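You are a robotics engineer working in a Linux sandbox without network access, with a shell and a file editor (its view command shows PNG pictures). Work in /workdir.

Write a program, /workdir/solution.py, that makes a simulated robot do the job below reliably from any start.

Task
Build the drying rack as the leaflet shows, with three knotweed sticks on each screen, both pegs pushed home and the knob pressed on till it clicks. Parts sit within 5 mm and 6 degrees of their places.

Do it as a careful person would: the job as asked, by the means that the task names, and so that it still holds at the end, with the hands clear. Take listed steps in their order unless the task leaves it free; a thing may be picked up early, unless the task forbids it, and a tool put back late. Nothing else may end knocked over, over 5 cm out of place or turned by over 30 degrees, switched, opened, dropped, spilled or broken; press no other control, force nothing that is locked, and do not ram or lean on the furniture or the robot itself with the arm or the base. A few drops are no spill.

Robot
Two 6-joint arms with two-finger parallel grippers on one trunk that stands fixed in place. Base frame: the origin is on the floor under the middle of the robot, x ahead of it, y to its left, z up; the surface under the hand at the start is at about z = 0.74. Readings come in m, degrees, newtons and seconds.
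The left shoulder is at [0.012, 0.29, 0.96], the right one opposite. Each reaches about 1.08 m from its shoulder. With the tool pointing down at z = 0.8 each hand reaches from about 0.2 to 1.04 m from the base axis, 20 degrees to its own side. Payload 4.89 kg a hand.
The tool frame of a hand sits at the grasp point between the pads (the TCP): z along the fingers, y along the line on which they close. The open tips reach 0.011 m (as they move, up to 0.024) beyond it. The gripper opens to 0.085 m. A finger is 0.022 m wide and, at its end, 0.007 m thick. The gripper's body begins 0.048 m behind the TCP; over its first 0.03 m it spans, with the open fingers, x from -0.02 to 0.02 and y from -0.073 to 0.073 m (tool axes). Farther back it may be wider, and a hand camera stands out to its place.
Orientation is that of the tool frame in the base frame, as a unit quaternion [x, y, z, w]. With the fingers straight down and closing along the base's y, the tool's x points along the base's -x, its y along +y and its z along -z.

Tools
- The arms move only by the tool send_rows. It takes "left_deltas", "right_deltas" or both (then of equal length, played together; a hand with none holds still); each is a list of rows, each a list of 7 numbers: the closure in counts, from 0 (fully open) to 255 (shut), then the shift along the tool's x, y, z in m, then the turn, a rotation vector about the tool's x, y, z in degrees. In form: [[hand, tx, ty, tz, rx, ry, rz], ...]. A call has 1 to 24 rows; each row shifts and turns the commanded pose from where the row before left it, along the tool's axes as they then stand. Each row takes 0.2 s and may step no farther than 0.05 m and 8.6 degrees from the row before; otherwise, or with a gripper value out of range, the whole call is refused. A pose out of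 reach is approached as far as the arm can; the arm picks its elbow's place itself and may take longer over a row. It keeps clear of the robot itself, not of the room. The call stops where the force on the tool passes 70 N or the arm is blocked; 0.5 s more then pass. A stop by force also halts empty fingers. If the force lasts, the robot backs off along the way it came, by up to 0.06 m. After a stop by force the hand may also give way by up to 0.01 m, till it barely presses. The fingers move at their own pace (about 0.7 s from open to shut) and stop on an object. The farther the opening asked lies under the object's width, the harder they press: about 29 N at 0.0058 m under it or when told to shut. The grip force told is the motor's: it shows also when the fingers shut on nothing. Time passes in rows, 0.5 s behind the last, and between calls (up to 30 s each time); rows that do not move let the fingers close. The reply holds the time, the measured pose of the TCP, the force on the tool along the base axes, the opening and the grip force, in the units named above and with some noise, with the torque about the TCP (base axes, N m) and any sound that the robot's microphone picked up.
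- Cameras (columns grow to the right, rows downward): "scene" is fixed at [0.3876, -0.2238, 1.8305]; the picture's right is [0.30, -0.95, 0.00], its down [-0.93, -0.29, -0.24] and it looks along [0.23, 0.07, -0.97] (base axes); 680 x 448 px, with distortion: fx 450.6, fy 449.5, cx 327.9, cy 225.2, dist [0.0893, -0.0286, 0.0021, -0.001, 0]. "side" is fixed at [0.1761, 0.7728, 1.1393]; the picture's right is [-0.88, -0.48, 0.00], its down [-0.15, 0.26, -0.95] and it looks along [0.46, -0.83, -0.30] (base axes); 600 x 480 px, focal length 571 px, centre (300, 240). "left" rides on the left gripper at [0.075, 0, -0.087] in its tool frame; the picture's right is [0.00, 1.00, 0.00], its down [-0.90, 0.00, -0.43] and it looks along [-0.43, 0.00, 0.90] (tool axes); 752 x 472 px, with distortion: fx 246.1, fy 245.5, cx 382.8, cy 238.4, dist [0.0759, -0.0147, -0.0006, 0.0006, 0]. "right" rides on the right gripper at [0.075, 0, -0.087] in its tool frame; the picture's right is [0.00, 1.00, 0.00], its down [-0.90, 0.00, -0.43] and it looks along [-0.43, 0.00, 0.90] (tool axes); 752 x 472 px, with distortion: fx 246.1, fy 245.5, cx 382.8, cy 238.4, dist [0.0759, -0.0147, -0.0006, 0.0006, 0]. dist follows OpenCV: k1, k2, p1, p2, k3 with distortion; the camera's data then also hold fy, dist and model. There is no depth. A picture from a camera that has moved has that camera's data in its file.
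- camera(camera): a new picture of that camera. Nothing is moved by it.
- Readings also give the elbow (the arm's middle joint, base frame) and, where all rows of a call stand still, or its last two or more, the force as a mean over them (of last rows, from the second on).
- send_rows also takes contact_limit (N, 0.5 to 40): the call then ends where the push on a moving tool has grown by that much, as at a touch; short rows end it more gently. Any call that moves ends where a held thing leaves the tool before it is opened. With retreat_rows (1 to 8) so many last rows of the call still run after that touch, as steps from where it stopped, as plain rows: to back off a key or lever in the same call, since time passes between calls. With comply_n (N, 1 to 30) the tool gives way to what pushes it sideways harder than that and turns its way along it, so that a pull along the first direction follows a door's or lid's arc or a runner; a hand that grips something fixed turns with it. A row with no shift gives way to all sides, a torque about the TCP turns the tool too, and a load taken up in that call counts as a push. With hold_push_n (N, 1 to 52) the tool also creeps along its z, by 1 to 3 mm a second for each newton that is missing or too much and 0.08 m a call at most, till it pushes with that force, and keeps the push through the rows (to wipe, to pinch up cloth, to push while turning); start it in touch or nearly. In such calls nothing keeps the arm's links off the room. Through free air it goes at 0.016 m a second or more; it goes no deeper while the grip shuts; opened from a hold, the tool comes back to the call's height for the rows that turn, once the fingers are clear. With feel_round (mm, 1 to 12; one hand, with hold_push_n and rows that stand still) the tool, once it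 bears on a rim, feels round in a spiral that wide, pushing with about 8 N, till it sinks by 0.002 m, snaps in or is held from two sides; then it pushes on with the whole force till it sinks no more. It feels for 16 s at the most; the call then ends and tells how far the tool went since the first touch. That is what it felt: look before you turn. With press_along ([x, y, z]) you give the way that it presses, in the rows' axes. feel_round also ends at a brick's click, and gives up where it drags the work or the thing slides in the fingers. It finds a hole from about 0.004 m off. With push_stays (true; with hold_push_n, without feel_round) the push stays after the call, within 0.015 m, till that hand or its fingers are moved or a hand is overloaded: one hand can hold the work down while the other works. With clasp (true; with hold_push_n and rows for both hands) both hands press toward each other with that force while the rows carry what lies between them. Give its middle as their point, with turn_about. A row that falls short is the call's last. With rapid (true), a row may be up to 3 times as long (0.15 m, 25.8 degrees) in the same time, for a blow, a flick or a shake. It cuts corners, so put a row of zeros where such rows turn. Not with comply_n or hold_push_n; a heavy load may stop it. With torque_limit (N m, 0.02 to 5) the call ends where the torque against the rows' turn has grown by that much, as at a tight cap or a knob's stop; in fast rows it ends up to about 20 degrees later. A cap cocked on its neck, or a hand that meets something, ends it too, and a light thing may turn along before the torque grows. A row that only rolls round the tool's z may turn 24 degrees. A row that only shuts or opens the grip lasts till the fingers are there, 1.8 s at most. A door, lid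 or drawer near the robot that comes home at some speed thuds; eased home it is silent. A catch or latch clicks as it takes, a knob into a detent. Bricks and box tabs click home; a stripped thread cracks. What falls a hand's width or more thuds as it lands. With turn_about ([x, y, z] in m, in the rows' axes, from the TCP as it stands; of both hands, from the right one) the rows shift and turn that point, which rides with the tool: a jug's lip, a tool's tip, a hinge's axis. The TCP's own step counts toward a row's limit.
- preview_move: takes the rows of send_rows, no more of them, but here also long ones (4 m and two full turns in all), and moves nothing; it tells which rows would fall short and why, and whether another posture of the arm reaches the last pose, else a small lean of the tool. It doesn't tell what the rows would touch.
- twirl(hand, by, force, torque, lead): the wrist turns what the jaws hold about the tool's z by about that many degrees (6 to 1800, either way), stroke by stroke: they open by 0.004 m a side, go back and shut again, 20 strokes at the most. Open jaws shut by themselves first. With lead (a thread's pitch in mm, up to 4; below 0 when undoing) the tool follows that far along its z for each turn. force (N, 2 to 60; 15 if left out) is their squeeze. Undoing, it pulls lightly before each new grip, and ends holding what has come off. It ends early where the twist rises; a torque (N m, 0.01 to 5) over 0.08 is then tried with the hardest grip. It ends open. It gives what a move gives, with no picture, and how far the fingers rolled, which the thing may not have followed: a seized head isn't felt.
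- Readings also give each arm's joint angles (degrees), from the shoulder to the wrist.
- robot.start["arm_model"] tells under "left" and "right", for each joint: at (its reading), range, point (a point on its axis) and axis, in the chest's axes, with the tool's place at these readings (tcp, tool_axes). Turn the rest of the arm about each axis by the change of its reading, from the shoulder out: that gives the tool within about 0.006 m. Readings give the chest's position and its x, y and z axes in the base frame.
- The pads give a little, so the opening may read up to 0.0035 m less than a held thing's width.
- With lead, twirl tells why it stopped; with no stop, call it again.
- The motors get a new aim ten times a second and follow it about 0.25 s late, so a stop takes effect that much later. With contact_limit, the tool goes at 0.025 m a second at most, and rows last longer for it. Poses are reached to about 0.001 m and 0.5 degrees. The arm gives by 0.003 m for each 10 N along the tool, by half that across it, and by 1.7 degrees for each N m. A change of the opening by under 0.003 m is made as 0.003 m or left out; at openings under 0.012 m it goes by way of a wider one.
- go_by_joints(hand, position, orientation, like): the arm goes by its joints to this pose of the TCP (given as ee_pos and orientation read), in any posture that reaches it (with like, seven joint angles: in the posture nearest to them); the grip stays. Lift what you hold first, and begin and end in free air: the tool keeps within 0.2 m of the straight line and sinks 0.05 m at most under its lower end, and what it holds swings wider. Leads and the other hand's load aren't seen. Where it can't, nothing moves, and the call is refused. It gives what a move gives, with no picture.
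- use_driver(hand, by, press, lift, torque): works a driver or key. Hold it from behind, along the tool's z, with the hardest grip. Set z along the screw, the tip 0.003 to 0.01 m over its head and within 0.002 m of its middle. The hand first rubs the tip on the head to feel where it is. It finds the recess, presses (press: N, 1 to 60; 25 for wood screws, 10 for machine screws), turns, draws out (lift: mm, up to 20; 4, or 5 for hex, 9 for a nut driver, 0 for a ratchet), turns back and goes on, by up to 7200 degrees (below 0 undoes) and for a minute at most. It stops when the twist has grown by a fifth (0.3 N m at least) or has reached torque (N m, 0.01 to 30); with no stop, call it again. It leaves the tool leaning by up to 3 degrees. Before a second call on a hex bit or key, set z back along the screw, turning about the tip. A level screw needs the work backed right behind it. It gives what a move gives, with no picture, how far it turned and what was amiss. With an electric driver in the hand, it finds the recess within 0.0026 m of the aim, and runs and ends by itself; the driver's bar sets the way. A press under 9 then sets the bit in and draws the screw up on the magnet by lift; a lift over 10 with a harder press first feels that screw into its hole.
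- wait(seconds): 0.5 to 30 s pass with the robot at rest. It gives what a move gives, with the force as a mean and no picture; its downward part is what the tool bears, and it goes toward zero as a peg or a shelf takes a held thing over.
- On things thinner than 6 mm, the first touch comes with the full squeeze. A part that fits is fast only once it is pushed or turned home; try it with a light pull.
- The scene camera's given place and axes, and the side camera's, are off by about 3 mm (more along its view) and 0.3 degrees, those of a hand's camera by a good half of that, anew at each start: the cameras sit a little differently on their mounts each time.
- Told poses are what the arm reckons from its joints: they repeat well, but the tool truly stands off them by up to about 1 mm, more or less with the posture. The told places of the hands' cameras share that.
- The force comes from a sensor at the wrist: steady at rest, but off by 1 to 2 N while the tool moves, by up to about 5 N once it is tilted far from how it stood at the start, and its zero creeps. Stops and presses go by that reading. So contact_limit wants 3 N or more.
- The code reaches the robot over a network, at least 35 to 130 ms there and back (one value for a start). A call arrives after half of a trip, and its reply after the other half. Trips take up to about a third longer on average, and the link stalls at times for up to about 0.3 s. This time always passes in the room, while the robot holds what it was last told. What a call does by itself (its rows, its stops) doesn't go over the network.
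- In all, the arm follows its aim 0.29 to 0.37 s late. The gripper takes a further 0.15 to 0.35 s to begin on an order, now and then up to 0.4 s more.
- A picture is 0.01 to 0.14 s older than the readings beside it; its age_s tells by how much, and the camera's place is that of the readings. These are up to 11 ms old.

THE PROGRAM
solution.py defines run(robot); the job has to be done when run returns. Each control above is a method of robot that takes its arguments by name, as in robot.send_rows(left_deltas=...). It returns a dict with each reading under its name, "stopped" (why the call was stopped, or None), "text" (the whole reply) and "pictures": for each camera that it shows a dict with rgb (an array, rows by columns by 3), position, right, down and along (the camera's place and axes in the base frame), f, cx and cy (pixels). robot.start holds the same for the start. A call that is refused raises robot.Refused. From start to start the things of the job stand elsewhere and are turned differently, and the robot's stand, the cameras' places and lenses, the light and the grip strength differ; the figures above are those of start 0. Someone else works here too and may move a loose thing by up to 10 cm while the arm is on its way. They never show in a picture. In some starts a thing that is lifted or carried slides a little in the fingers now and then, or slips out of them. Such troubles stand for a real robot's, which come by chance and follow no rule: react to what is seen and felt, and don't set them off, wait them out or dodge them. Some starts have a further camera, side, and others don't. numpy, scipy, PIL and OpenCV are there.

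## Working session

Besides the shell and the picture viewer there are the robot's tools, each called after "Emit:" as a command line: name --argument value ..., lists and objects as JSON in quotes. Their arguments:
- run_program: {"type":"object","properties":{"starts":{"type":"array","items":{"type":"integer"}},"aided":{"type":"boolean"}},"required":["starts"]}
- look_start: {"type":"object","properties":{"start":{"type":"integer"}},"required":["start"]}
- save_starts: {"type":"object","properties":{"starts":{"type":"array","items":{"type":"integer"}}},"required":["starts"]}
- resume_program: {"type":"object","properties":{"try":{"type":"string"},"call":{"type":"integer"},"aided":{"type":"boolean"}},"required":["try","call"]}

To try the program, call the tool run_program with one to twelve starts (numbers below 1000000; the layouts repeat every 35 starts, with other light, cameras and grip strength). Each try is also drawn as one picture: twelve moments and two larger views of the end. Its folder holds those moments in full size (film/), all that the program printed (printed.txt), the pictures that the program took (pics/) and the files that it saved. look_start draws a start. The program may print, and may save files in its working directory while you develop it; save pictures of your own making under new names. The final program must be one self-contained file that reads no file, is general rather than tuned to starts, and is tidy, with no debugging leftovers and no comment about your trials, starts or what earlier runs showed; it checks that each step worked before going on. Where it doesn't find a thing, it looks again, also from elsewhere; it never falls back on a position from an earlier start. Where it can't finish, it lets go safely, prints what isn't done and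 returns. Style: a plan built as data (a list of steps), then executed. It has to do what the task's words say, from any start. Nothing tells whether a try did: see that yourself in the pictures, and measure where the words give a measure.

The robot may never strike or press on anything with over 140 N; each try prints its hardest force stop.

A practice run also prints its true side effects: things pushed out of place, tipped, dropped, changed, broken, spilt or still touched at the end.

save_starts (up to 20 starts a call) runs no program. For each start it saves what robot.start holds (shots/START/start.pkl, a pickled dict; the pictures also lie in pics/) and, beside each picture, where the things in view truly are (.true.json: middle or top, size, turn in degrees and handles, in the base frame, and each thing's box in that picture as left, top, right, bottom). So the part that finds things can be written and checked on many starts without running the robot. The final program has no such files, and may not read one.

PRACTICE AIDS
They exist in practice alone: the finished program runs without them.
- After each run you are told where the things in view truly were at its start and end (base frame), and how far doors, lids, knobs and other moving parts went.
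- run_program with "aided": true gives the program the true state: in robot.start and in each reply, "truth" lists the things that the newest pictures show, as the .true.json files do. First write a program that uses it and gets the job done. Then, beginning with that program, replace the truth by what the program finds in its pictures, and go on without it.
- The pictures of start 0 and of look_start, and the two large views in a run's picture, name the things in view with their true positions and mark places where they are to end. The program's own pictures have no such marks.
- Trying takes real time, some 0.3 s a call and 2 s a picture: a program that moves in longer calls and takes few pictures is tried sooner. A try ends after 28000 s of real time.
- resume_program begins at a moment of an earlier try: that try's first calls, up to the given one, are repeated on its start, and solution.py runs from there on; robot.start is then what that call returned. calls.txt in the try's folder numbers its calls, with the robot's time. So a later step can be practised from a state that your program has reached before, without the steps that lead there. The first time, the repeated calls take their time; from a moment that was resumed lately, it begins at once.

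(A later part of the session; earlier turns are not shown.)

```bash
cd /workdir && wc -l src/* && cat src/a_geo.py src/b_shapes.py
```

```text
  179 src/a_geo.py
   93 src/b_shapes.py
  250 src/c_vis.py
  189 src/d_find.py
  131 src/e_arm.py
  101 src/f_plan.py
  115 src/g_world.py
  277 src/h_job.py
  121 src/z_dev.py
 1456 total
import copy
import itertools
from dataclasses import dataclass, field
from functools import lru_cache, reduce

import cv2
import numpy as np
from numpy.linalg import inv
from scipy.spatial import ConvexHull
from scipy.spatial.transform import Rotation

MM = 0.001
X, Y, Z = np.eye(3)


# ---------------------------------------------------------------------------
# Poses: 4 x 4 matrices in metres; angles are given in degrees
# ---------------------------------------------------------------------------

def pose(position=(0, 0, 0), rotation=np.eye(3)):
    T = np.eye(4)
    T[:3, :3], T[:3, 3] = rotation, position
    return T


def shift(x=0.0, y=0.0, z=0.0):
    """A pure translation, given in millimetres."""
    return pose(np.array([x, y, z]) * MM)


def turn(axis, degrees):
    return pose(rotation=cv2.Rodrigues(np.asarray(axis, float) * np.radians(degrees))[0])


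def apply(T, points):
    return points @ T[:3, :3].T + T[:3, 3]


def unit(v):
    return v / np.maximum(np.linalg.norm(v, axis=-1, keepdims=True), 1e-12)


def rotvec(R):
    return Rotation.from_matrix(R[:3, :3]).as_rotvec()


def heading(v):
    return float(np.degrees(np.arctan2(v[1], v[0])))


def nudged(T, twist):
    """T after a shift and a turn (radians) along its own axes."""
    return T @ pose(twist[:3], cv2.Rodrigues(np.asarray(twist[3:], float))[0])


def twist_between(A, B):
    D = inv(A) @ B
    return np.r_[D[:3, 3], rotvec(D)]


def apart(A, B):
    """Distance in millimetres and angle in degrees between two poses."""
    twist = twist_between(A, B)
    return np.linalg.norm(twist[:3]) / MM, np.degrees(np.linalg.norm(twist[3:]))


def between(A, B, share):
    return nudged(A, share * twist_between(A, B))


def swept(*poses, stride):
    """The poses, with so many in between that no step is over `stride` millimetres or 7.5 degrees."""
    result = [poses[0]]
    for a, b in zip(poses, poses[1:]):
        distance, angle = apart(a, b)
        count = int(max(distance / stride, angle / 7.5)) + 1
        result += [between(a, b, (k + 1) / count) for k in range(count)]
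    return result


# ---------------------------------------------------------------------------
# Shapes: unions of convex pieces, with points sampled along their edges
# ---------------------------------------------------------------------------

def span(value):
    return (-value, value) if np.isscalar(value) else value


def box(x, y, z):
    """Corners of a box; each extent is a (low, high) pair or a half width."""
    return np.array(list(itertools.product(span(x), span(y), span(z))), float)


def loft(*boxes):
    return np.vstack([box(*b) for b in boxes])


def lathe(*rings, sides=24):
    """Points of a convex body of revolution about z, from (radius, z) rings."""
    a = np.linspace(0, 2 * np.pi, sides, endpoint=False)
    return np.vstack([np.c_[r * np.cos(a), r * np.sin(a), np.full(sides, z)] for r, z in rings])


def mirrored(pieces, axis):
    return list(pieces) + [p * (1 - 2 * axis) for p in pieces]


class Shape:
    """Built from point clouds in millimetres, one for each convex piece. A plain one is mere ground in pictures."""

    def __init__(self, pieces, spacing=3.0, plain=False):
        self.plain = plain
        self.corners = [np.asarray(p, float) * MM for p in pieces]
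        planes, samples = [], []
        for index, points in enumerate(self.corners):
            hull = ConvexHull(points)
            planes.append(np.unique(hull.equations.round(7), axis=0))
            samples += [(index, *s) for s in self._edge_samples(hull, spacing * MM)]
        most = max(map(len, planes))
        self.planes = np.array([np.vstack([p] + [p[:1]] * (most - len(p))) for p in planes])
        owner, point, tangent, first, second = (np.array(c) for c in zip(*samples))
        self.skeleton = np.vstack([point, [p.mean(0) for p in self.corners]])
        exposed = np.ones(len(point), bool)
        for probe in (first - second, second - first, first + second):
            depth = self.distances(point + 0.1 * MM * unit(probe))
            depth[np.arange(len(point)), owner] = 1.0
            exposed &= depth.min(1) > 1e-6
        self.points, self.tangents = point[exposed], tangent[exposed]
        self.faces = np.stack([first[exposed], second[exposed]], 1)
        self.creased = (first * second).sum(1)[exposed] < np.cos(np.radians(50))
        every = np.vstack(self.corners)
        self.low, self.high = every.min(0), every.max(0)
        self.middle = (self.low + self.high) / 2
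        self.radius = np.linalg.norm(every - self.middle, axis=1).max()

    @staticmethod
    def _edge_samples(hull, spacing):
        normals = hull.equations[:, :3]
        for facet, neighbours in enumerate(hull.neighbors):
            for corner, other in enumerate(neighbours):
                if other > facet and normals[facet] @ normals[other] < 0.9999:
                    a, b = hull.points[np.delete(hull.simplices[facet], corner)]
                    count = int(np.linalg.norm(b - a) / spacing + 0.87) or 1
                    for share in (np.arange(count) + 0.5) / count:
                        yield a + share * (b - a), unit(b - a), normals[facet], normals[other]

    def distances(self, points):
        """For each point and piece a lower bound of the distance; negative inside."""
        flat = self.planes.reshape(-1, 4)
        return (points @ flat[:, :3].T + flat[:, 3]).reshape(len(points), *self.planes.shape[:2]).max(2)

    def box_distance(self, points):
        return np.maximum(self.low - points, points - self.high).max(-1)

    def cast(self, eye, rays):
        """How many ray lengths from the eye each ray first meets the shape; inf if never."""
        reach = np.full(len(rays), np.inf)
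        near = np.linalg.norm(np.cross(unit(rays), self.middle - eye), axis=1) <= self.radius
        if near.any():
            flat = self.planes.reshape(-1, 4)
            slope = (rays[near] @ flat[:, :3].T).reshape(-1, *self.planes.shape[:2])
            slope[np.abs(slope) < 1e-12] = 1e-12
            t = -(flat[:, :3] @ eye + flat[:, 3]).reshape(self.planes.shape[:2]) / slope
            enter = np.where(slope < 0, t, 0.0).max(2)
            leave = np.where(slope > 0, t, np.inf).min(2)
            reach[near] = np.where((0 < enter) & (enter < leave), enter, np.inf).min(1)
        return reach


def gap(shape, T, other, U, enough=0.02):
    """A lower bound of the distance between two placed shapes, capped at `enough`."""
    least = enough
    if np.linalg.norm(apply(T, shape.middle) - apply(U, other.middle)) < shape.radius + other.radius + enough:
        for a, b, into in ((shape, other, inv(U) @ T), (other, shape, inv(T) @ U)):
            points = apply(into, a.skeleton)
            points = points[b.box_distance(points) < least]
            if len(points):
                least = min(least, b.distances(points).min())
    return least


# ---------------------------------------------------------------------------
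# The parts and the hand, in millimetres
# ---------------------------------------------------------------------------

TABLE_Z = 0.740
MAT_Z = 0.749
SLOT_X = 66.4
SIDE_HEIGHT = 141.5
RUNNER_TOPS = (15.1, 57.3, 99.5)
NOTCH_PITCH = 34.0


def plate(length, width, z, holes):
    """A plate with square-cornered holes along x, each (centre, half length, half width)."""
    pieces, x = [], -length
    for centre, half, across in holes:
        pieces += [box((x, centre - half), width, z), *mirrored([box((centre - half, centre + half), (across, width), z)], Y)]
        x = centre + half
    return pieces + [box((x, length), width, z)]


def side_pieces():
    """Origin between the lower shoulders, runners towards +x."""
    pieces = [box(5, 55, (0, SIDE_HEIGHT)), loft((5, 30, (-20.5, 0)), (3, 28, (-24.5, -24.5))),
              box(5, 12, (SIDE_HEIGHT, 153.1)), *mirrored([box(5, (4.7, 12), (153.1, 163))], Y),
              loft((5, 12, (163, 168)), (2.6, 9.5, (172.5, 172.5)))]
    return pieces + [loft(((5, 13), 55, (z - 7, z - 2.4)), ((5, 13), 50.3, (z, z))) for z in RUNNER_TOPS]


def screen_pieces():
    """Origin under the middle notch, pull towards -y."""
    half = [loft(((52, 60), (-55.6, 46), (0, 12)), ((54, 58), (55, 55), (2, 10))),
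            *(box((x - 4.9, x + 4.9), (-55.6, 47), (0.5, 4)) for x in (18, 36)),
            *mirrored([box((33.2, 38.8), y, (4, 11.8)) for y in ((8.9, 25.1), (42.9, 46.5))], Y)]
    return [box(69, (-61.1, -55.6), (0, 22)), box(7.5, (-78.7, -61.1), (3.4, 20.7)),
            box(4.9, (-55.6, 47), (0.5, 4)), box(52, (47, 53), (0, 9.2)), *mirrored(half, X)]


HALF_TURN = turn(Z, 180)
BASE = Shape(plate(95, 62, (-32, 0), [(-SLOT_X, 5.7, 30.7), (SLOT_X, 5.7, 30.7)]), 4)
SIDE = Shape(side_pieces())
SCREEN = Shape(screen_pieces())
STICK = Shape([lathe((8, -49), (8, 49))[:, [2, 0, 1]]])
RAIL = Shape(plate(100, 22, (0, 12), [(-SLOT_X, 5.8, 13), (0, 4.4, 4.4), (SLOT_X, 5.8, 13)]), 2)
PEG = Shape([box((-15.2, 0), 6.5, (-3.9, 13.6)), loft(((0, 20.3), 3.9, 3.9), ((26.2, 26.2), 2.5, 2.5))], 1.2)
KNOB = Shape([lathe((2.9, -10.1), (4, -8.1), (4, 0)), lathe((10.9, 0), (10.9, 2), (8, 8.2)),
              lathe((8, 8.2), (13.8, 14), (13.8, 25), (11.7, 27.4))], 1.5)
KNOB_HOLDER = Shape(plate(15, 15, (0, 12), [(0, 4.6, 4.6)]), 2)
SIDE_HOLDER = Shape([box(15, 45, (-25, -0.5))], 5)
LEAFLET = Shape([apply(turn(Y, 30), box((0, 2), 210, (0, 300)))], 8, plain=True)
TABLE = Shape([box(2000, 2000, (-100, 0))], 2000, plain=True)
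CLEATS = Shape(mirrored(mirrored([box((27.5, 33), (9, 22), (-8, -2))], X), Y), plain=True)
MATS = [Shape([box(150, half, 4.5)], 8, plain=True) for half in (153, 143.5)]

CAMERA_MOUNT = pose((0.075, 0, -0.087), np.array([[0, 1, 0], [-0.9031, 0, -0.4294], [-0.4294, 0, 0.9031]]).T)
FULL_OPENING = 85.2


def tip_depth(opening):
    """How far the fingertips reach beyond the TCP; the pads swing on a link."""
    return np.sqrt(57.5 ** 2 - (opening / 2 - 5.6) ** 2) - 33.0


def pad_pieces(opening):
    inner, tip = opening / 2, tip_depth(opening)
    return mirrored([loft((11, (inner, inner + 6.5), (tip - 37.5, tip - 1.5)), (9.5, (inner, inner + 6.5), (tip, tip)))], Y)


OPEN_PADS = Shape([p + (0.15, 0, 0.5) for p in pad_pieces(FULL_OPENING)], 1)


@lru_cache(maxsize=None)
def hand_shapes(opening):
    """The fingertips and the rest of the hand, in the tool's frame."""
    inner, tip = opening / 2, tip_depth(opening)
    swing = 0.8 * (1 - opening / FULL_OPENING) - 0.12
    knuckle = (30.6 + 31.7 * np.cos(swing), -83.5 + 31.7 * np.sin(swing))
    pivot, heel = (inner + 7.5, tip - 44.5), (inner + 25.5, tip - 51)

    def joints(half_width, *centres):
        return np.vstack([lathe((6.5, -half_width), (6.5, half_width), sides=8)[:, [2, 0, 1]] + (0, *c) for c in centres])

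    def prism(half_width, *corners):
        return np.array([(x, y, z) for x, z in corners for y in span(half_width)])

    backing = box(11, (inner + 6.5, inner + 12.5), (tip - 40, tip - 6))
    links = [np.vstack([joints(15, pivot), joints(20, (13.2, -77.5))]), joints(15, pivot, heel, knuckle, (30.6, -83.5))]
    body = [loft((14, 15, (-48, -48)), (14, 39, (-98, -80))), lathe((38, -97), (38, -145), sides=12),
            box((-54, -30), 16, (-118, -82))]
    camera = [prism(13, (62, -93), (87, -81), (97, -101), (72, -113)), prism(6, (36, -108), (36, -121), (70, -94), (74, -104))]
    return Shape([*pad_pieces(opening), *mirrored([backing], Y)], 3), Shape([*mirrored(links, Y), *body, *camera], 6)
```

```bash
cd /workdir && cat src/c_vis.py src/d_find.py
```

```text
# ---------------------------------------------------------------------------
# Pictures, and fitting a shape's edges to them
# ---------------------------------------------------------------------------

def saturation(rgb):
    return (rgb.max(-1) - rgb.min(-1)) / (rgb.max(-1) + 20)


def brightness(rgb):
    return np.log(rgb.mean(-1) + 40)


def darkness(rgb):
    return -brightness(rgb)


@dataclass(frozen=True)
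class Tint:
    """A colour as log(red / green) and log(green / blue), with the range of its brightness."""
    warm: float
    yellow: float
    level: tuple = (30, 300)
    slack: float = 0.09

    def __call__(self, rgb):
        r, g, b = np.moveaxis(np.log(rgb + 4), -1, 0)
        size = np.hypot(self.warm, self.yellow)
        along = ((r - g) * self.warm + (g - b) * self.yellow) / size ** 2
        across = ((r - g) * self.yellow - (g - b) * self.warm) / size
        top = rgb.max(-1)
        lit = np.clip(np.minimum(top / self.level[0], self.level[1] / (top + 1)), 0, 1) ** 3
        return lit * np.clip((along - 0.25) / 0.45, 0, 1) * np.exp(-0.5 * (across / self.slack) ** 4)


class View:
    """One picture with its camera. `blockers` are the (shape, pose) pairs of the robot in it."""

    def __init__(self, picture):
        axes = np.array([picture["right"], picture["down"], picture["along"]]).T
        self.T = pose(picture["position"], Rotation.from_matrix(axes).as_matrix())
        self.focal = np.array([picture["f"], picture.get("fy", picture["f"])], float)
        self.centre = np.array([picture["cx"], picture["cy"]], float) - 0.5
        self.lens = np.array(picture.get("dist", np.zeros(5)), float)
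        self.blockers = []
        rgb = np.asarray(picture["rgb"], np.float32)[..., :3]
        self.size = np.array(rgb.shape[1::-1])
        coarse = cv2.resize(rgb, None, fx=0.2, fy=0.2, interpolation=cv2.INTER_AREA).reshape(-1, 3)
        greys = coarse[(coarse.min(1) > 0.72 * coarse.max(1)) & (coarse.max(1) > 70) & (coarse.max(1) < 250)]
        white = np.median(greys if len(greys) > 50 else coarse, axis=0)
        self.rgb = rgb * (150 / np.maximum(white, 1)).astype(np.float32)

    @property
    def eye(self):
        return self.T[:3, 3]

    def project(self, points):
        """Pixels of the points; those behind the camera or far aside land outside the picture."""
        q = (points - self.eye) @ self.T[:3, :3]
        depth = np.maximum(q[..., 2], 1e-6)
        x, y = np.clip(q[..., 0] / depth, -4, 4), np.clip(q[..., 1] / depth, -4, 4)
        r = np.minimum(x * x + y * y, 3.2)
        k1, k2, p1, p2, k3 = self.lens
        scale = 1 + r * (k1 + r * (k2 + r * k3))
        bent = np.stack([x * scale + 2 * p1 * x * y + p2 * (r + 2 * x * x),
                         y * scale + 2 * p2 * x * y + p1 * (r + 2 * y * y)], -1)
        return bent * self.focal + self.centre

    def lift(self, pixels):
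        """Points one metre deep on the sight lines through the pixels."""
        flat = cv2.undistortPoints(((pixels - self.centre) / self.focal).reshape(-1, 1, 2), np.eye(3), self.lens)
        return apply(self.T, np.c_[flat.reshape(-1, 2), np.ones(len(pixels))])

    def shows(self, pixels, border=3):
        return ((pixels >= border) & (pixels <= self.size - 1 - border)).all(-1)

    def sample(self, pixels, image=None):
        pixels = pixels.astype(np.float32)
        return cv2.remap(self.rgb if image is None else image, pixels[..., 0], pixels[..., 1],
                         cv2.INTER_LINEAR, borderMode=cv2.BORDER_REPLICATE)

    def reach(self, points, placed):
        """Share of the way to each point at which the sight line first meets a placed shape."""
        nearest = np.full(len(points), np.inf)
        for shape, T in placed:
            rays = (points - self.eye) @ T[:3, :3]
            nearest = np.minimum(nearest, shape.cast(apply(inv(T), self.eye), rays))
        return nearest

    def open_mask(self, placed):
        """An image that is 1 where neither the robot nor a placed shape is in the way."""
        small = self.size // 6
        pixels = (np.stack(np.meshgrid(*map(np.arange, small)), -1) + 0.5) * self.size / small
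        free = np.isinf(self.reach(self.lift(pixels.reshape(-1, 2)), [*self.blockers, *placed]))
        return cv2.resize(free.reshape(small[::-1]).astype(np.float32), tuple(self.size)) ** 4

    def patches(self, shape, T, others):
        """The colours where the placed shape should show, and those of the free ground around it."""
        pixels = self.project(apply(T, shape.skeleton))
        pixels = pixels[self.shows(pixels)]
        if len(pixels) < 8:
            return np.zeros((0, 3)), np.zeros((0, 3))
        rim = 0.012 * self.focal[0] / np.linalg.norm(apply(T, shape.middle) - self.eye)
        grid = np.stack(np.meshgrid(*np.linspace(pixels.min(0) - rim, pixels.max(0) + rim, 40).T), -1).reshape(-1, 2)
        grid = grid[self.shows(grid)]
        far, colours = self.lift(grid), self.sample(grid[None])[0]
        own = self.reach(far, [(shape, T)])
        rest = self.reach(far, [*((s, U) for s, U in others if not s.plain), *self.blockers])
        return colours[own < rest], colours[np.isinf(own) & np.isinf(rest)]


class Outline:
    """The edges of a placed shape that one view can show, with the picture's response across them."""

    STEP = 0.5

    def __init__(self, shape, T, view, others, reach_px, cue):
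        self.view = view
        sight = unit(apply(inv(T), view.eye) - shape.points)
        facing = np.einsum("nij,nj->ni", shape.faces, sight)
        rim = (facing.max(1) > 0) & (facing.min(1) <= 0)
        keep = rim | (shape.creased & (facing.min(1) > 0.12))
        keep &= np.abs((sight * shape.tangents).sum(1)) < 0.96
        keep &= view.shows(view.project(apply(T, shape.points)), 5)
        keep = np.flatnonzero(keep)
        keep = keep[view.reach(apply(T, shape.points[keep]), [(shape, T)]) > 0.997]
        keep = keep[::1 + len(keep) // 500]
        outward = unit(np.cross(sight[keep], shape.tangents[keep]))
        outward *= np.sign((outward * shape.faces[keep].sum(1)).sum(1))[:, None]
        points, outward = apply(T, shape.points[keep]), outward @ T[:3, :3].T
        pixel = np.linalg.norm(points - view.eye, axis=1, keepdims=True) / view.focal[0]
        others = [*((s, U) for s, U in others if not s.plain), *view.blockers]
        beside = [view.reach(points + k * pixel * outward, others) for k in (2.5, -1.5)]
        seen = np.minimum(*beside) > 1 - 2 / view.focal[0]
        own = view.reach(points + 2.5 * pixel * outward, [(shape, T)])
        self.bare = (rim[keep] & np.isinf(own) & np.isinf(beside[0]))[seen]
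        self.local, points, outward = shape.points[keep][seen], points[seen], outward[seen]
        self.pixels = view.project(points)
        along = unit(view.project(points + 1e-4 * shape.tangents[keep][seen] @ T[:3, :3].T) - self.pixels)
        self.normals = along[:, ::-1] * [1, -1]
        self.normals *= np.sign(((view.project(points + 1e-4 * outward) - self.pixels) * self.normals).sum(1))[:, None]
        self.offsets = np.arange(-np.ceil(reach_px), np.ceil(reach_px) + 0.1, self.STEP)
        if len(points):
            self.slope, self.response = self._respond(along, cue)

    def _respond(self, along, cue):
        """Edges against the bare background count only where the cue falls from inside to outside."""
        padded = np.arange(-4, len(self.offsets) + 4) * self.STEP + self.offsets[0]
        line = self.pixels[:, None] + padded[None, :, None] * self.normals[:, None]
        colour = np.mean([self.view.sample(line + k * along[:, None]) for k in (-1.2, 0, 1.2)], axis=0)
        inner, outer = colour[:, :-8], colour[:, 8:]
        slope = np.linalg.norm(colour[:, 6:-2] - colour[:, 2:-6], axis=2)
        level = 0.5 * (inner.mean(2) + outer.mean(2)) + 40
        gate = np.where(self.bare[:, None], np.clip(0.1 + (cue(inner) - cue(outer)) / 0.15, 0.1, 1.0), 0.6)
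        return slope, gate * np.tanh(slope / level / 0.3)

    def moved(self, T):
        """How far each edge point has gone across its edge at pose T, in pixels."""
        return ((self.view.project(apply(T, self.local)) - self.pixels) * self.normals).sum(1)

    def jacobian(self, frame, inside):
        """The same for small twists of a frame that carries the shape at `inside`."""
        here = self.moved(frame @ inside)
        return np.stack([(self.moved(nudged(frame, 1e-5 * axis) @ inside) - here) / 1e-5 for axis in np.eye(6)], 1)

    def matches(self, expected, width):
        """The offset and strength of the likeliest picture edge near each expected offset."""
        s = self.slope
        peak = np.zeros(s.shape, bool)
        peak[:, 1:-1] = (s[:, 1:-1] >= s[:, :-2]) & (s[:, 1:-1] > s[:, 2:])
        nearness = np.exp(-0.5 * ((self.offsets - expected[:, None]) / width) ** 2)
        best = np.clip(np.argmax(self.response * peak * nearness, 1), 1, s.shape[1] - 2)
        row = np.arange(len(s))
        a, b, c = s[row, best - 1], s[row, best], s[row, best + 1]
        refined = np.clip(0.5 * (a - c) / np.minimum(a - 2 * b + c, -1e-6), -0.5, 0.5)
        return self.offsets[best] + refined * self.STEP, self.response[row, best] * peak[row, best]


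@dataclass
class Fit:
    """A fitted pose. `edges` is the mean strength of the picture's edges on its outline."""
    T: np.ndarray
    edges: float = 0.0
    count: int = 0
    colour: float = 0.0


def fit(members, views, others, doubt, frame=None, cue=saturation):
    """Moves (shape, pose) pairs as one body onto the edges in the views; gives the first one's pose.

    `doubt` is how far they may be off, in millimetres and degrees along the axes of `frame`.
    Without a frame these are the robot's axes, through the first shape's middle.
    """
    sigma = np.array(doubt, float) * np.repeat([MM, np.radians(1)], 3)
    first = pose(apply(members[0][1], members[0][0].middle)) if frame is None else frame
    carried = [(shape, inv(first) @ T) for shape, T in members]

    def outlines(frame, reach_px):
        placed = [(shape, frame @ inside) for shape, inside in carried]
        found = [(Outline(shape, T, view, [*others, *placed[:k], *placed[k + 1:]], reach_px(view), cue), carried[k][1])
                 for k, (shape, T) in enumerate(placed) for view in views]
        return [(outline, inside) for outline, inside in found if len(outline.local)]

    def search_px(view):
        travel = 2.5 * (sigma[:3].max() + sigma[3:].max() * members[0][0].radius)
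        return np.clip(travel * view.focal[0] / max(np.linalg.norm(first[:3, 3] - view.eye), 0.08), 4, 60)

    frame = nudged(first, coarse_twist(outlines(first, search_px), first, sigma))
    for widths in ((2.5, 2.0, 1.5), (1.2, 1.0, 0.8, 0.8)):
        seen = outlines(frame, lambda view: 2.5 * widths[0])
        if sum(len(o.local) for o, _ in seen) < 8:
            return Fit(members[0][1])
        J = np.vstack([o.jacobian(frame, inside) for o, inside in seen])
        for width in widths:
            now = [o.moved(frame @ inside) for o, inside in seen]
            found, strength = np.hstack([o.matches(n, width) for (o, _), n in zip(seen, now)])
            error = found - np.hstack(now)
            weight = strength * np.clip(1 - (error / (2 * width)) ** 2, 0, 1) ** 2
            information = J.T @ (J * weight[:, None]) + np.diag(sigma ** -2)
            pull = J.T @ (weight * error) - twist_between(first, frame) / sigma ** 2
            frame = nudged(frame, np.linalg.solve(information, pull))
    return Fit(frame @ carried[0][1], float(np.mean(strength * np.exp(-0.5 * (error / 1.2) ** 2))), len(weight))


def coarse_twist(outlines, frame, sigma):
    """The best of many twists within the doubt, judged by the edge responses."""
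    noise = np.random.default_rng(0).standard_normal((1500, 6)).clip(-2.5, 2.5)
    noise[0] = 0
    some = slice(None, None, 1 + sum(len(o.local) for o, _ in outlines) // 400)
    tables = [(o.response[some], o.jacobian(frame, inside)[some], o.offsets) for o, inside in outlines]
    best = np.zeros(6)
    for scale, blur in ((1.0, 3.0), (0.4, 2.0), (0.15, 1.0)) if tables else ():
        twists = best + noise * sigma * scale
        score, count = 0, 0
        for response, J, offsets in tables:
            smooth = cv2.GaussianBlur(response, (0, 1), blur)
            column = ((J @ twists.T - offsets[0]) / Outline.STEP + 0.5).clip(0, len(offsets) - 1).astype(int)
            score, count = score + np.take_along_axis(smooth, column, 1).sum(0), count + len(J)
        best = twists[np.argmax(score / count - 0.002 * ((twists / sigma) ** 2).sum(1))]
    return best


def calibrated_mount(views):
    """Where a hand's camera really sits, from views in which that hand is wide open."""
    seen = [copy.copy(view) for view in views]
    for view in seen:
        view.T, view.blockers = CAMERA_MOUNT, []
    pads = fit([(OPEN_PADS, np.eye(4))], seen, [], (1.5, 1.5, 1.5, 0.01, 0.01, 0.01), cue=darkness)
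    return inv(pads.T) @ CAMERA_MOUNT


# ---------------------------------------------------------------------------
# Finding things: colour maps seen from above propose poses, the edge fit tests them
# ---------------------------------------------------------------------------

CELL = 0.002
WORK_AREA = np.array([[0.20, -0.76], [1.10, 0.62]])


def lying(shape, rotation=np.eye(4), on=(TABLE_Z + MAT_Z) / 2):
    """The pose in which a turned shape rests on a level, with its middle over the origin."""
    points = apply(rotation, np.vstack(shape.corners))
    middle = (points.min(0) + points.max(0)) / 2
    return pose((-middle[0], -middle[1], on - points[:, 2].min())) @ rotation


@dataclass(frozen=True)
class Rest:
    """A way to lie. The template matches `poses[0]` over `turns`; all poses are then tried there."""
    poses: tuple
    turns: tuple = tuple(range(0, 180, 6))
    doubt: tuple = (3, 3, 4, 3, 3, 4)
    slices: tuple = ()


@dataclass(frozen=True, eq=False)
class Kind:
    name: str
    shape: Shape
    tint: Tint | None
    rests: tuple
    count: int = 1

    @property
    def cue(self):
        return saturation if self.tint else brightness


def turned(T, count):
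    return tuple(turn(Z, 360 * k / count) @ T for k in range(count))


DARK_WOOD = Tint(0.30, 0.20, (30, 140))
PALE_WOOD = Tint(0.16, 0.25, (100, 300))
SQUARE = tuple(range(-16, 17, 2))
ALL_ROUND = tuple(range(0, 360, 12))
FLAT = (4, 4, 0.3, 0.1, 0.1, 2)

side_kind = Kind("side", SIDE, Tint(0.39, 0.42), (
    Rest(turned(pose((0, 0, MAT_Z + 0.026)), 2), doubt=(5, 5, 1, 0.7, 0.7, 4), slices=(0.785, 0.85, 0.91, 0.94)),), 2)
base_kind = Kind("base", BASE, DARK_WOOD, (Rest((lying(BASE, on=TABLE_Z),), doubt=(3, 3, 1, 0.5, 0.5, 4)),))
rail_kind = Kind("rail", RAIL, DARK_WOOD, (Rest((lying(RAIL),)),))
screen_kind = Kind("screen", SCREEN, PALE_WOOD, (Rest(turned(lying(SCREEN) @ shift(y=-9), 4), tuple(range(0, 90, 5))),), 3)
stick_kind = Kind("stick", STICK, Tint(-0.10, 0.49), (Rest((lying(STICK),)),), 9)
knob_kind = Kind("knob", KNOB, Tint(0.9, 0.05, slack=0.2), (
    Rest((lying(KNOB, turn(Y, 84)),), ALL_ROUND, (2, 2, 4, 4, 4, 10)),
    Rest((pose((0, 0, MAT_Z + 0.012)),), (0,))))
holder_kind = Kind("knob holder", KNOB_HOLDER, PALE_WOOD, (
    Rest((lying(KNOB_HOLDER, on=MAT_Z),), tuple(range(0, 90, 10)), (2, 2, 0.5, 0.5, 0.5, 6)),))
peg_kind = Kind("peg", PEG, Tint(0.15, 0.45, (70, 300)), (
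    Rest(tuple(lying(PEG, turn(X, roll)) for roll in (0, 90, -90, 180)), ALL_ROUND, (2, 2, 4, 4, 4, 8)),), 2)
leaflet_kind = Kind("leaflet", LEAFLET, None, (Rest((pose((0, 0, TABLE_Z)),), SQUARE, (3, 14, 1, 0.3, 1, 2)),))
mat_kinds = [Kind("mat", shape, None, (Rest((lying(shape, on=TABLE_Z),), SQUARE, FLAT),)) for shape in MATS]


def footprint(points_by_piece, size):
    mask = np.zeros((2 * size + 1,) * 2, np.uint8)
    for points in points_by_piece:
        cells = np.round(16 * (points[:, 1::-1] / CELL + size)).astype(np.int32)
        cv2.fillConvexPoly(mask, cv2.convexHull(cells), 255, cv2.LINE_8, 4)
    return mask > 0


def grown(mask, cells):
    disc = cv2.getStructuringElement(cv2.MORPH_ELLIPSE, (2 * cells + 1,) * 2)
    return cv2.dilate(mask.astype(np.uint8), disc) > 0


def templates(kind, rest, heading_degrees):
    """(height, kernel) pairs that weigh a thing's inside against a band around it."""
    pieces = [apply(turn(Z, heading_degrees) @ rest.poses[0], p) for p in kind.shape.corners]
    every = np.vstack(pieces)
    low, high = every[:, 2].min(), every[:, 2].max()
    size = int(np.abs(every[:, :2]).max() / CELL) + 10
    whole = footprint(pieces, size)
    if rest.slices:
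        cuts = [(z, footprint([p for p in pieces if p[:, 2].min() <= z <= p[:, 2].max()], size)) for z in rest.slices]
        bands = [(z, cut, grown(whole, 4) & ~cut) for z, cut in cuts]
    elif kind.tint:
        blur = int(0.3 * (high - low) / CELL)
        bands = [(0.3 * low + 0.7 * high, whole, grown(whole, blur + 4) & ~grown(whole, blur))]
    else:
        grounded = grown(footprint([every[every[:, 2] < MAT_Z + MM]], size), 6)
        bands = [(MAT_Z - 0.004, whole & grown(~whole, 3) & grounded, grown(whole, 3) & ~whole & grounded)]
    return [(z, (inside / inside.sum() - 0.85 * outside / outside.sum()).astype(np.float32) / len(bands))
            for z, inside, outside in bands]


class Finder:
    """Looks for things in a set of views, within an area; `tall` things hide what is behind them."""

    def __init__(self, views, tall=(), area=WORK_AREA):
        self.views, self.corner = views, area[0]
        self.masks = [view.open_mask(tall) for view in views]
        self.cells = np.stack(np.meshgrid(*(np.arange(*limits, CELL) for limits in area.T), indexing="ij"), -1)

    def layer(self, tint, z):
        """How well the views agree on the tint (or, without one, on pale borders) at height z."""
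        points = np.dstack([self.cells, np.full(self.cells.shape[:2], z)])
        total, weights = 0, 0.02
        for view, mask in zip(self.views, self.masks):
            pixels = view.project(points)
            weight = view.shows(pixels) * view.sample(pixels, mask) * unit(view.eye - points)[..., 2] ** 2
            colours = view.sample(pixels)
            if tint:
                value = tint(colours)
            else:
                level = brightness(colours)
                value = np.tanh((level - cv2.GaussianBlur(level, (0, 0), 3)) / 0.03) * (saturation(colours) < 0.15)
            total, weights = total + weight * value, weights + weight
        return (total / weights).astype(np.float32)

    def proposals(self, kind, rest, known):
        """Poses about the origin at which the rest's template matches, best first."""
        taken = np.zeros(self.cells.shape[:2], np.uint8)
        for shape, T in known if kind.tint else ():
            if not shape.plain:
                cells = (apply(T, np.vstack(shape.corners))[:, :2] - self.corner) / CELL
                cv2.fillConvexPoly(taken, cv2.convexHull(cells[:, ::-1].round().astype(np.int32)), 1)
        layer = lru_cache(maxsize=None)(lambda z: self.layer(kind.tint, z) * (1 - taken))
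        scores = np.array([sum(cv2.filter2D(layer(round(z, 3)), -1, kernel, borderType=cv2.BORDER_CONSTANT)
                               for z, kernel in templates(kind, rest, angle)) for angle in rest.turns])
        best, angles = scores.max(0), scores.argmax(0)
        for _ in range(kind.count + 5):
            cell = np.unravel_index(best.argmax(), best.shape)
            if best[cell] < 0.12:
                return
            T = pose((*self.cells[cell], 0)) @ turn(Z, rest.turns[angles[cell]])
            yield best[cell], T, rest
            best[np.abs(self.cells - self.cells[cell]).max(-1) < 0.012] = 0
            best[kind.shape.box_distance(apply(inv(T @ rest.poses[0]), np.dstack(
                [self.cells, np.full(best.shape, apply(rest.poses[0], kind.shape.middle)[2])]))) < 0] = 0

    def find(self, kind, known, count):
        """Up to `count` well-supported fits that clash neither with `known` nor with each other."""
        proposals = sorted((p for rest in kind.rests for p in self.proposals(kind, rest, known)), key=lambda p: -p[0])
        found = []
        tested = []  # dev
        for score, T, rest in proposals:
            if len(found) >= count and score < 0.75 * min(s for s, _ in found):
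                break
            views = sorted(self.views, key=lambda v: -self.clarity(v, kind.shape, T @ rest.poses[0]))[:3]
            best = max((judge(kind, T @ lie, views, known, rest.doubt) for lie in rest.poses), key=merit)
            tested.append((round(float(score), 2), round(best.edges, 2), round(best.colour, 2), best.T[:3, 3].round(3)))  # dev
            if believed(best):
                found.append((score, best))
        self.tested = tested  # dev
        kept = []
        for _, best in sorted(found, key=lambda f: -merit(f[1])):
            placed = [*known, *((kind.shape, k.T) for k in kept)]
            if all(shape.plain or gap(kind.shape, best.T, shape, T) > -3 * MM for shape, T in placed):
                kept.append(best)
        return kept[:count]

    def clarity(self, view, shape, T):
        points = apply(T, shape.skeleton[::1 + len(shape.skeleton) // 40])
        pixels = view.project(points)
        seen = view.shows(pixels) * view.sample(pixels[None], self.masks[self.views.index(view)])[0]
        return seen.mean() / np.linalg.norm(points.mean(0) - view.eye)


def judge(kind, start, views, others, doubt, frame=None):
    """Fits a thing's edges, and measures how well its colour stands out there."""
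    result = fit([(kind.shape, start)], views, others, doubt, frame, kind.cue)
    own, around = (np.vstack(c) for c in zip(*(view.patches(kind.shape, result.T, others) for view in views)))
    if len(own) and kind.tint:
        result.colour = float(kind.tint(own).mean() - kind.tint(around).sum() / (len(around) + 1))
    elif len(own):
        result.colour = float(np.mean(saturation(own) < 0.15))
    return result


def merit(result):
    return result.edges * result.colour


def believed(result):
    return result.edges > 0.27 and merit(result) > 0.17
```

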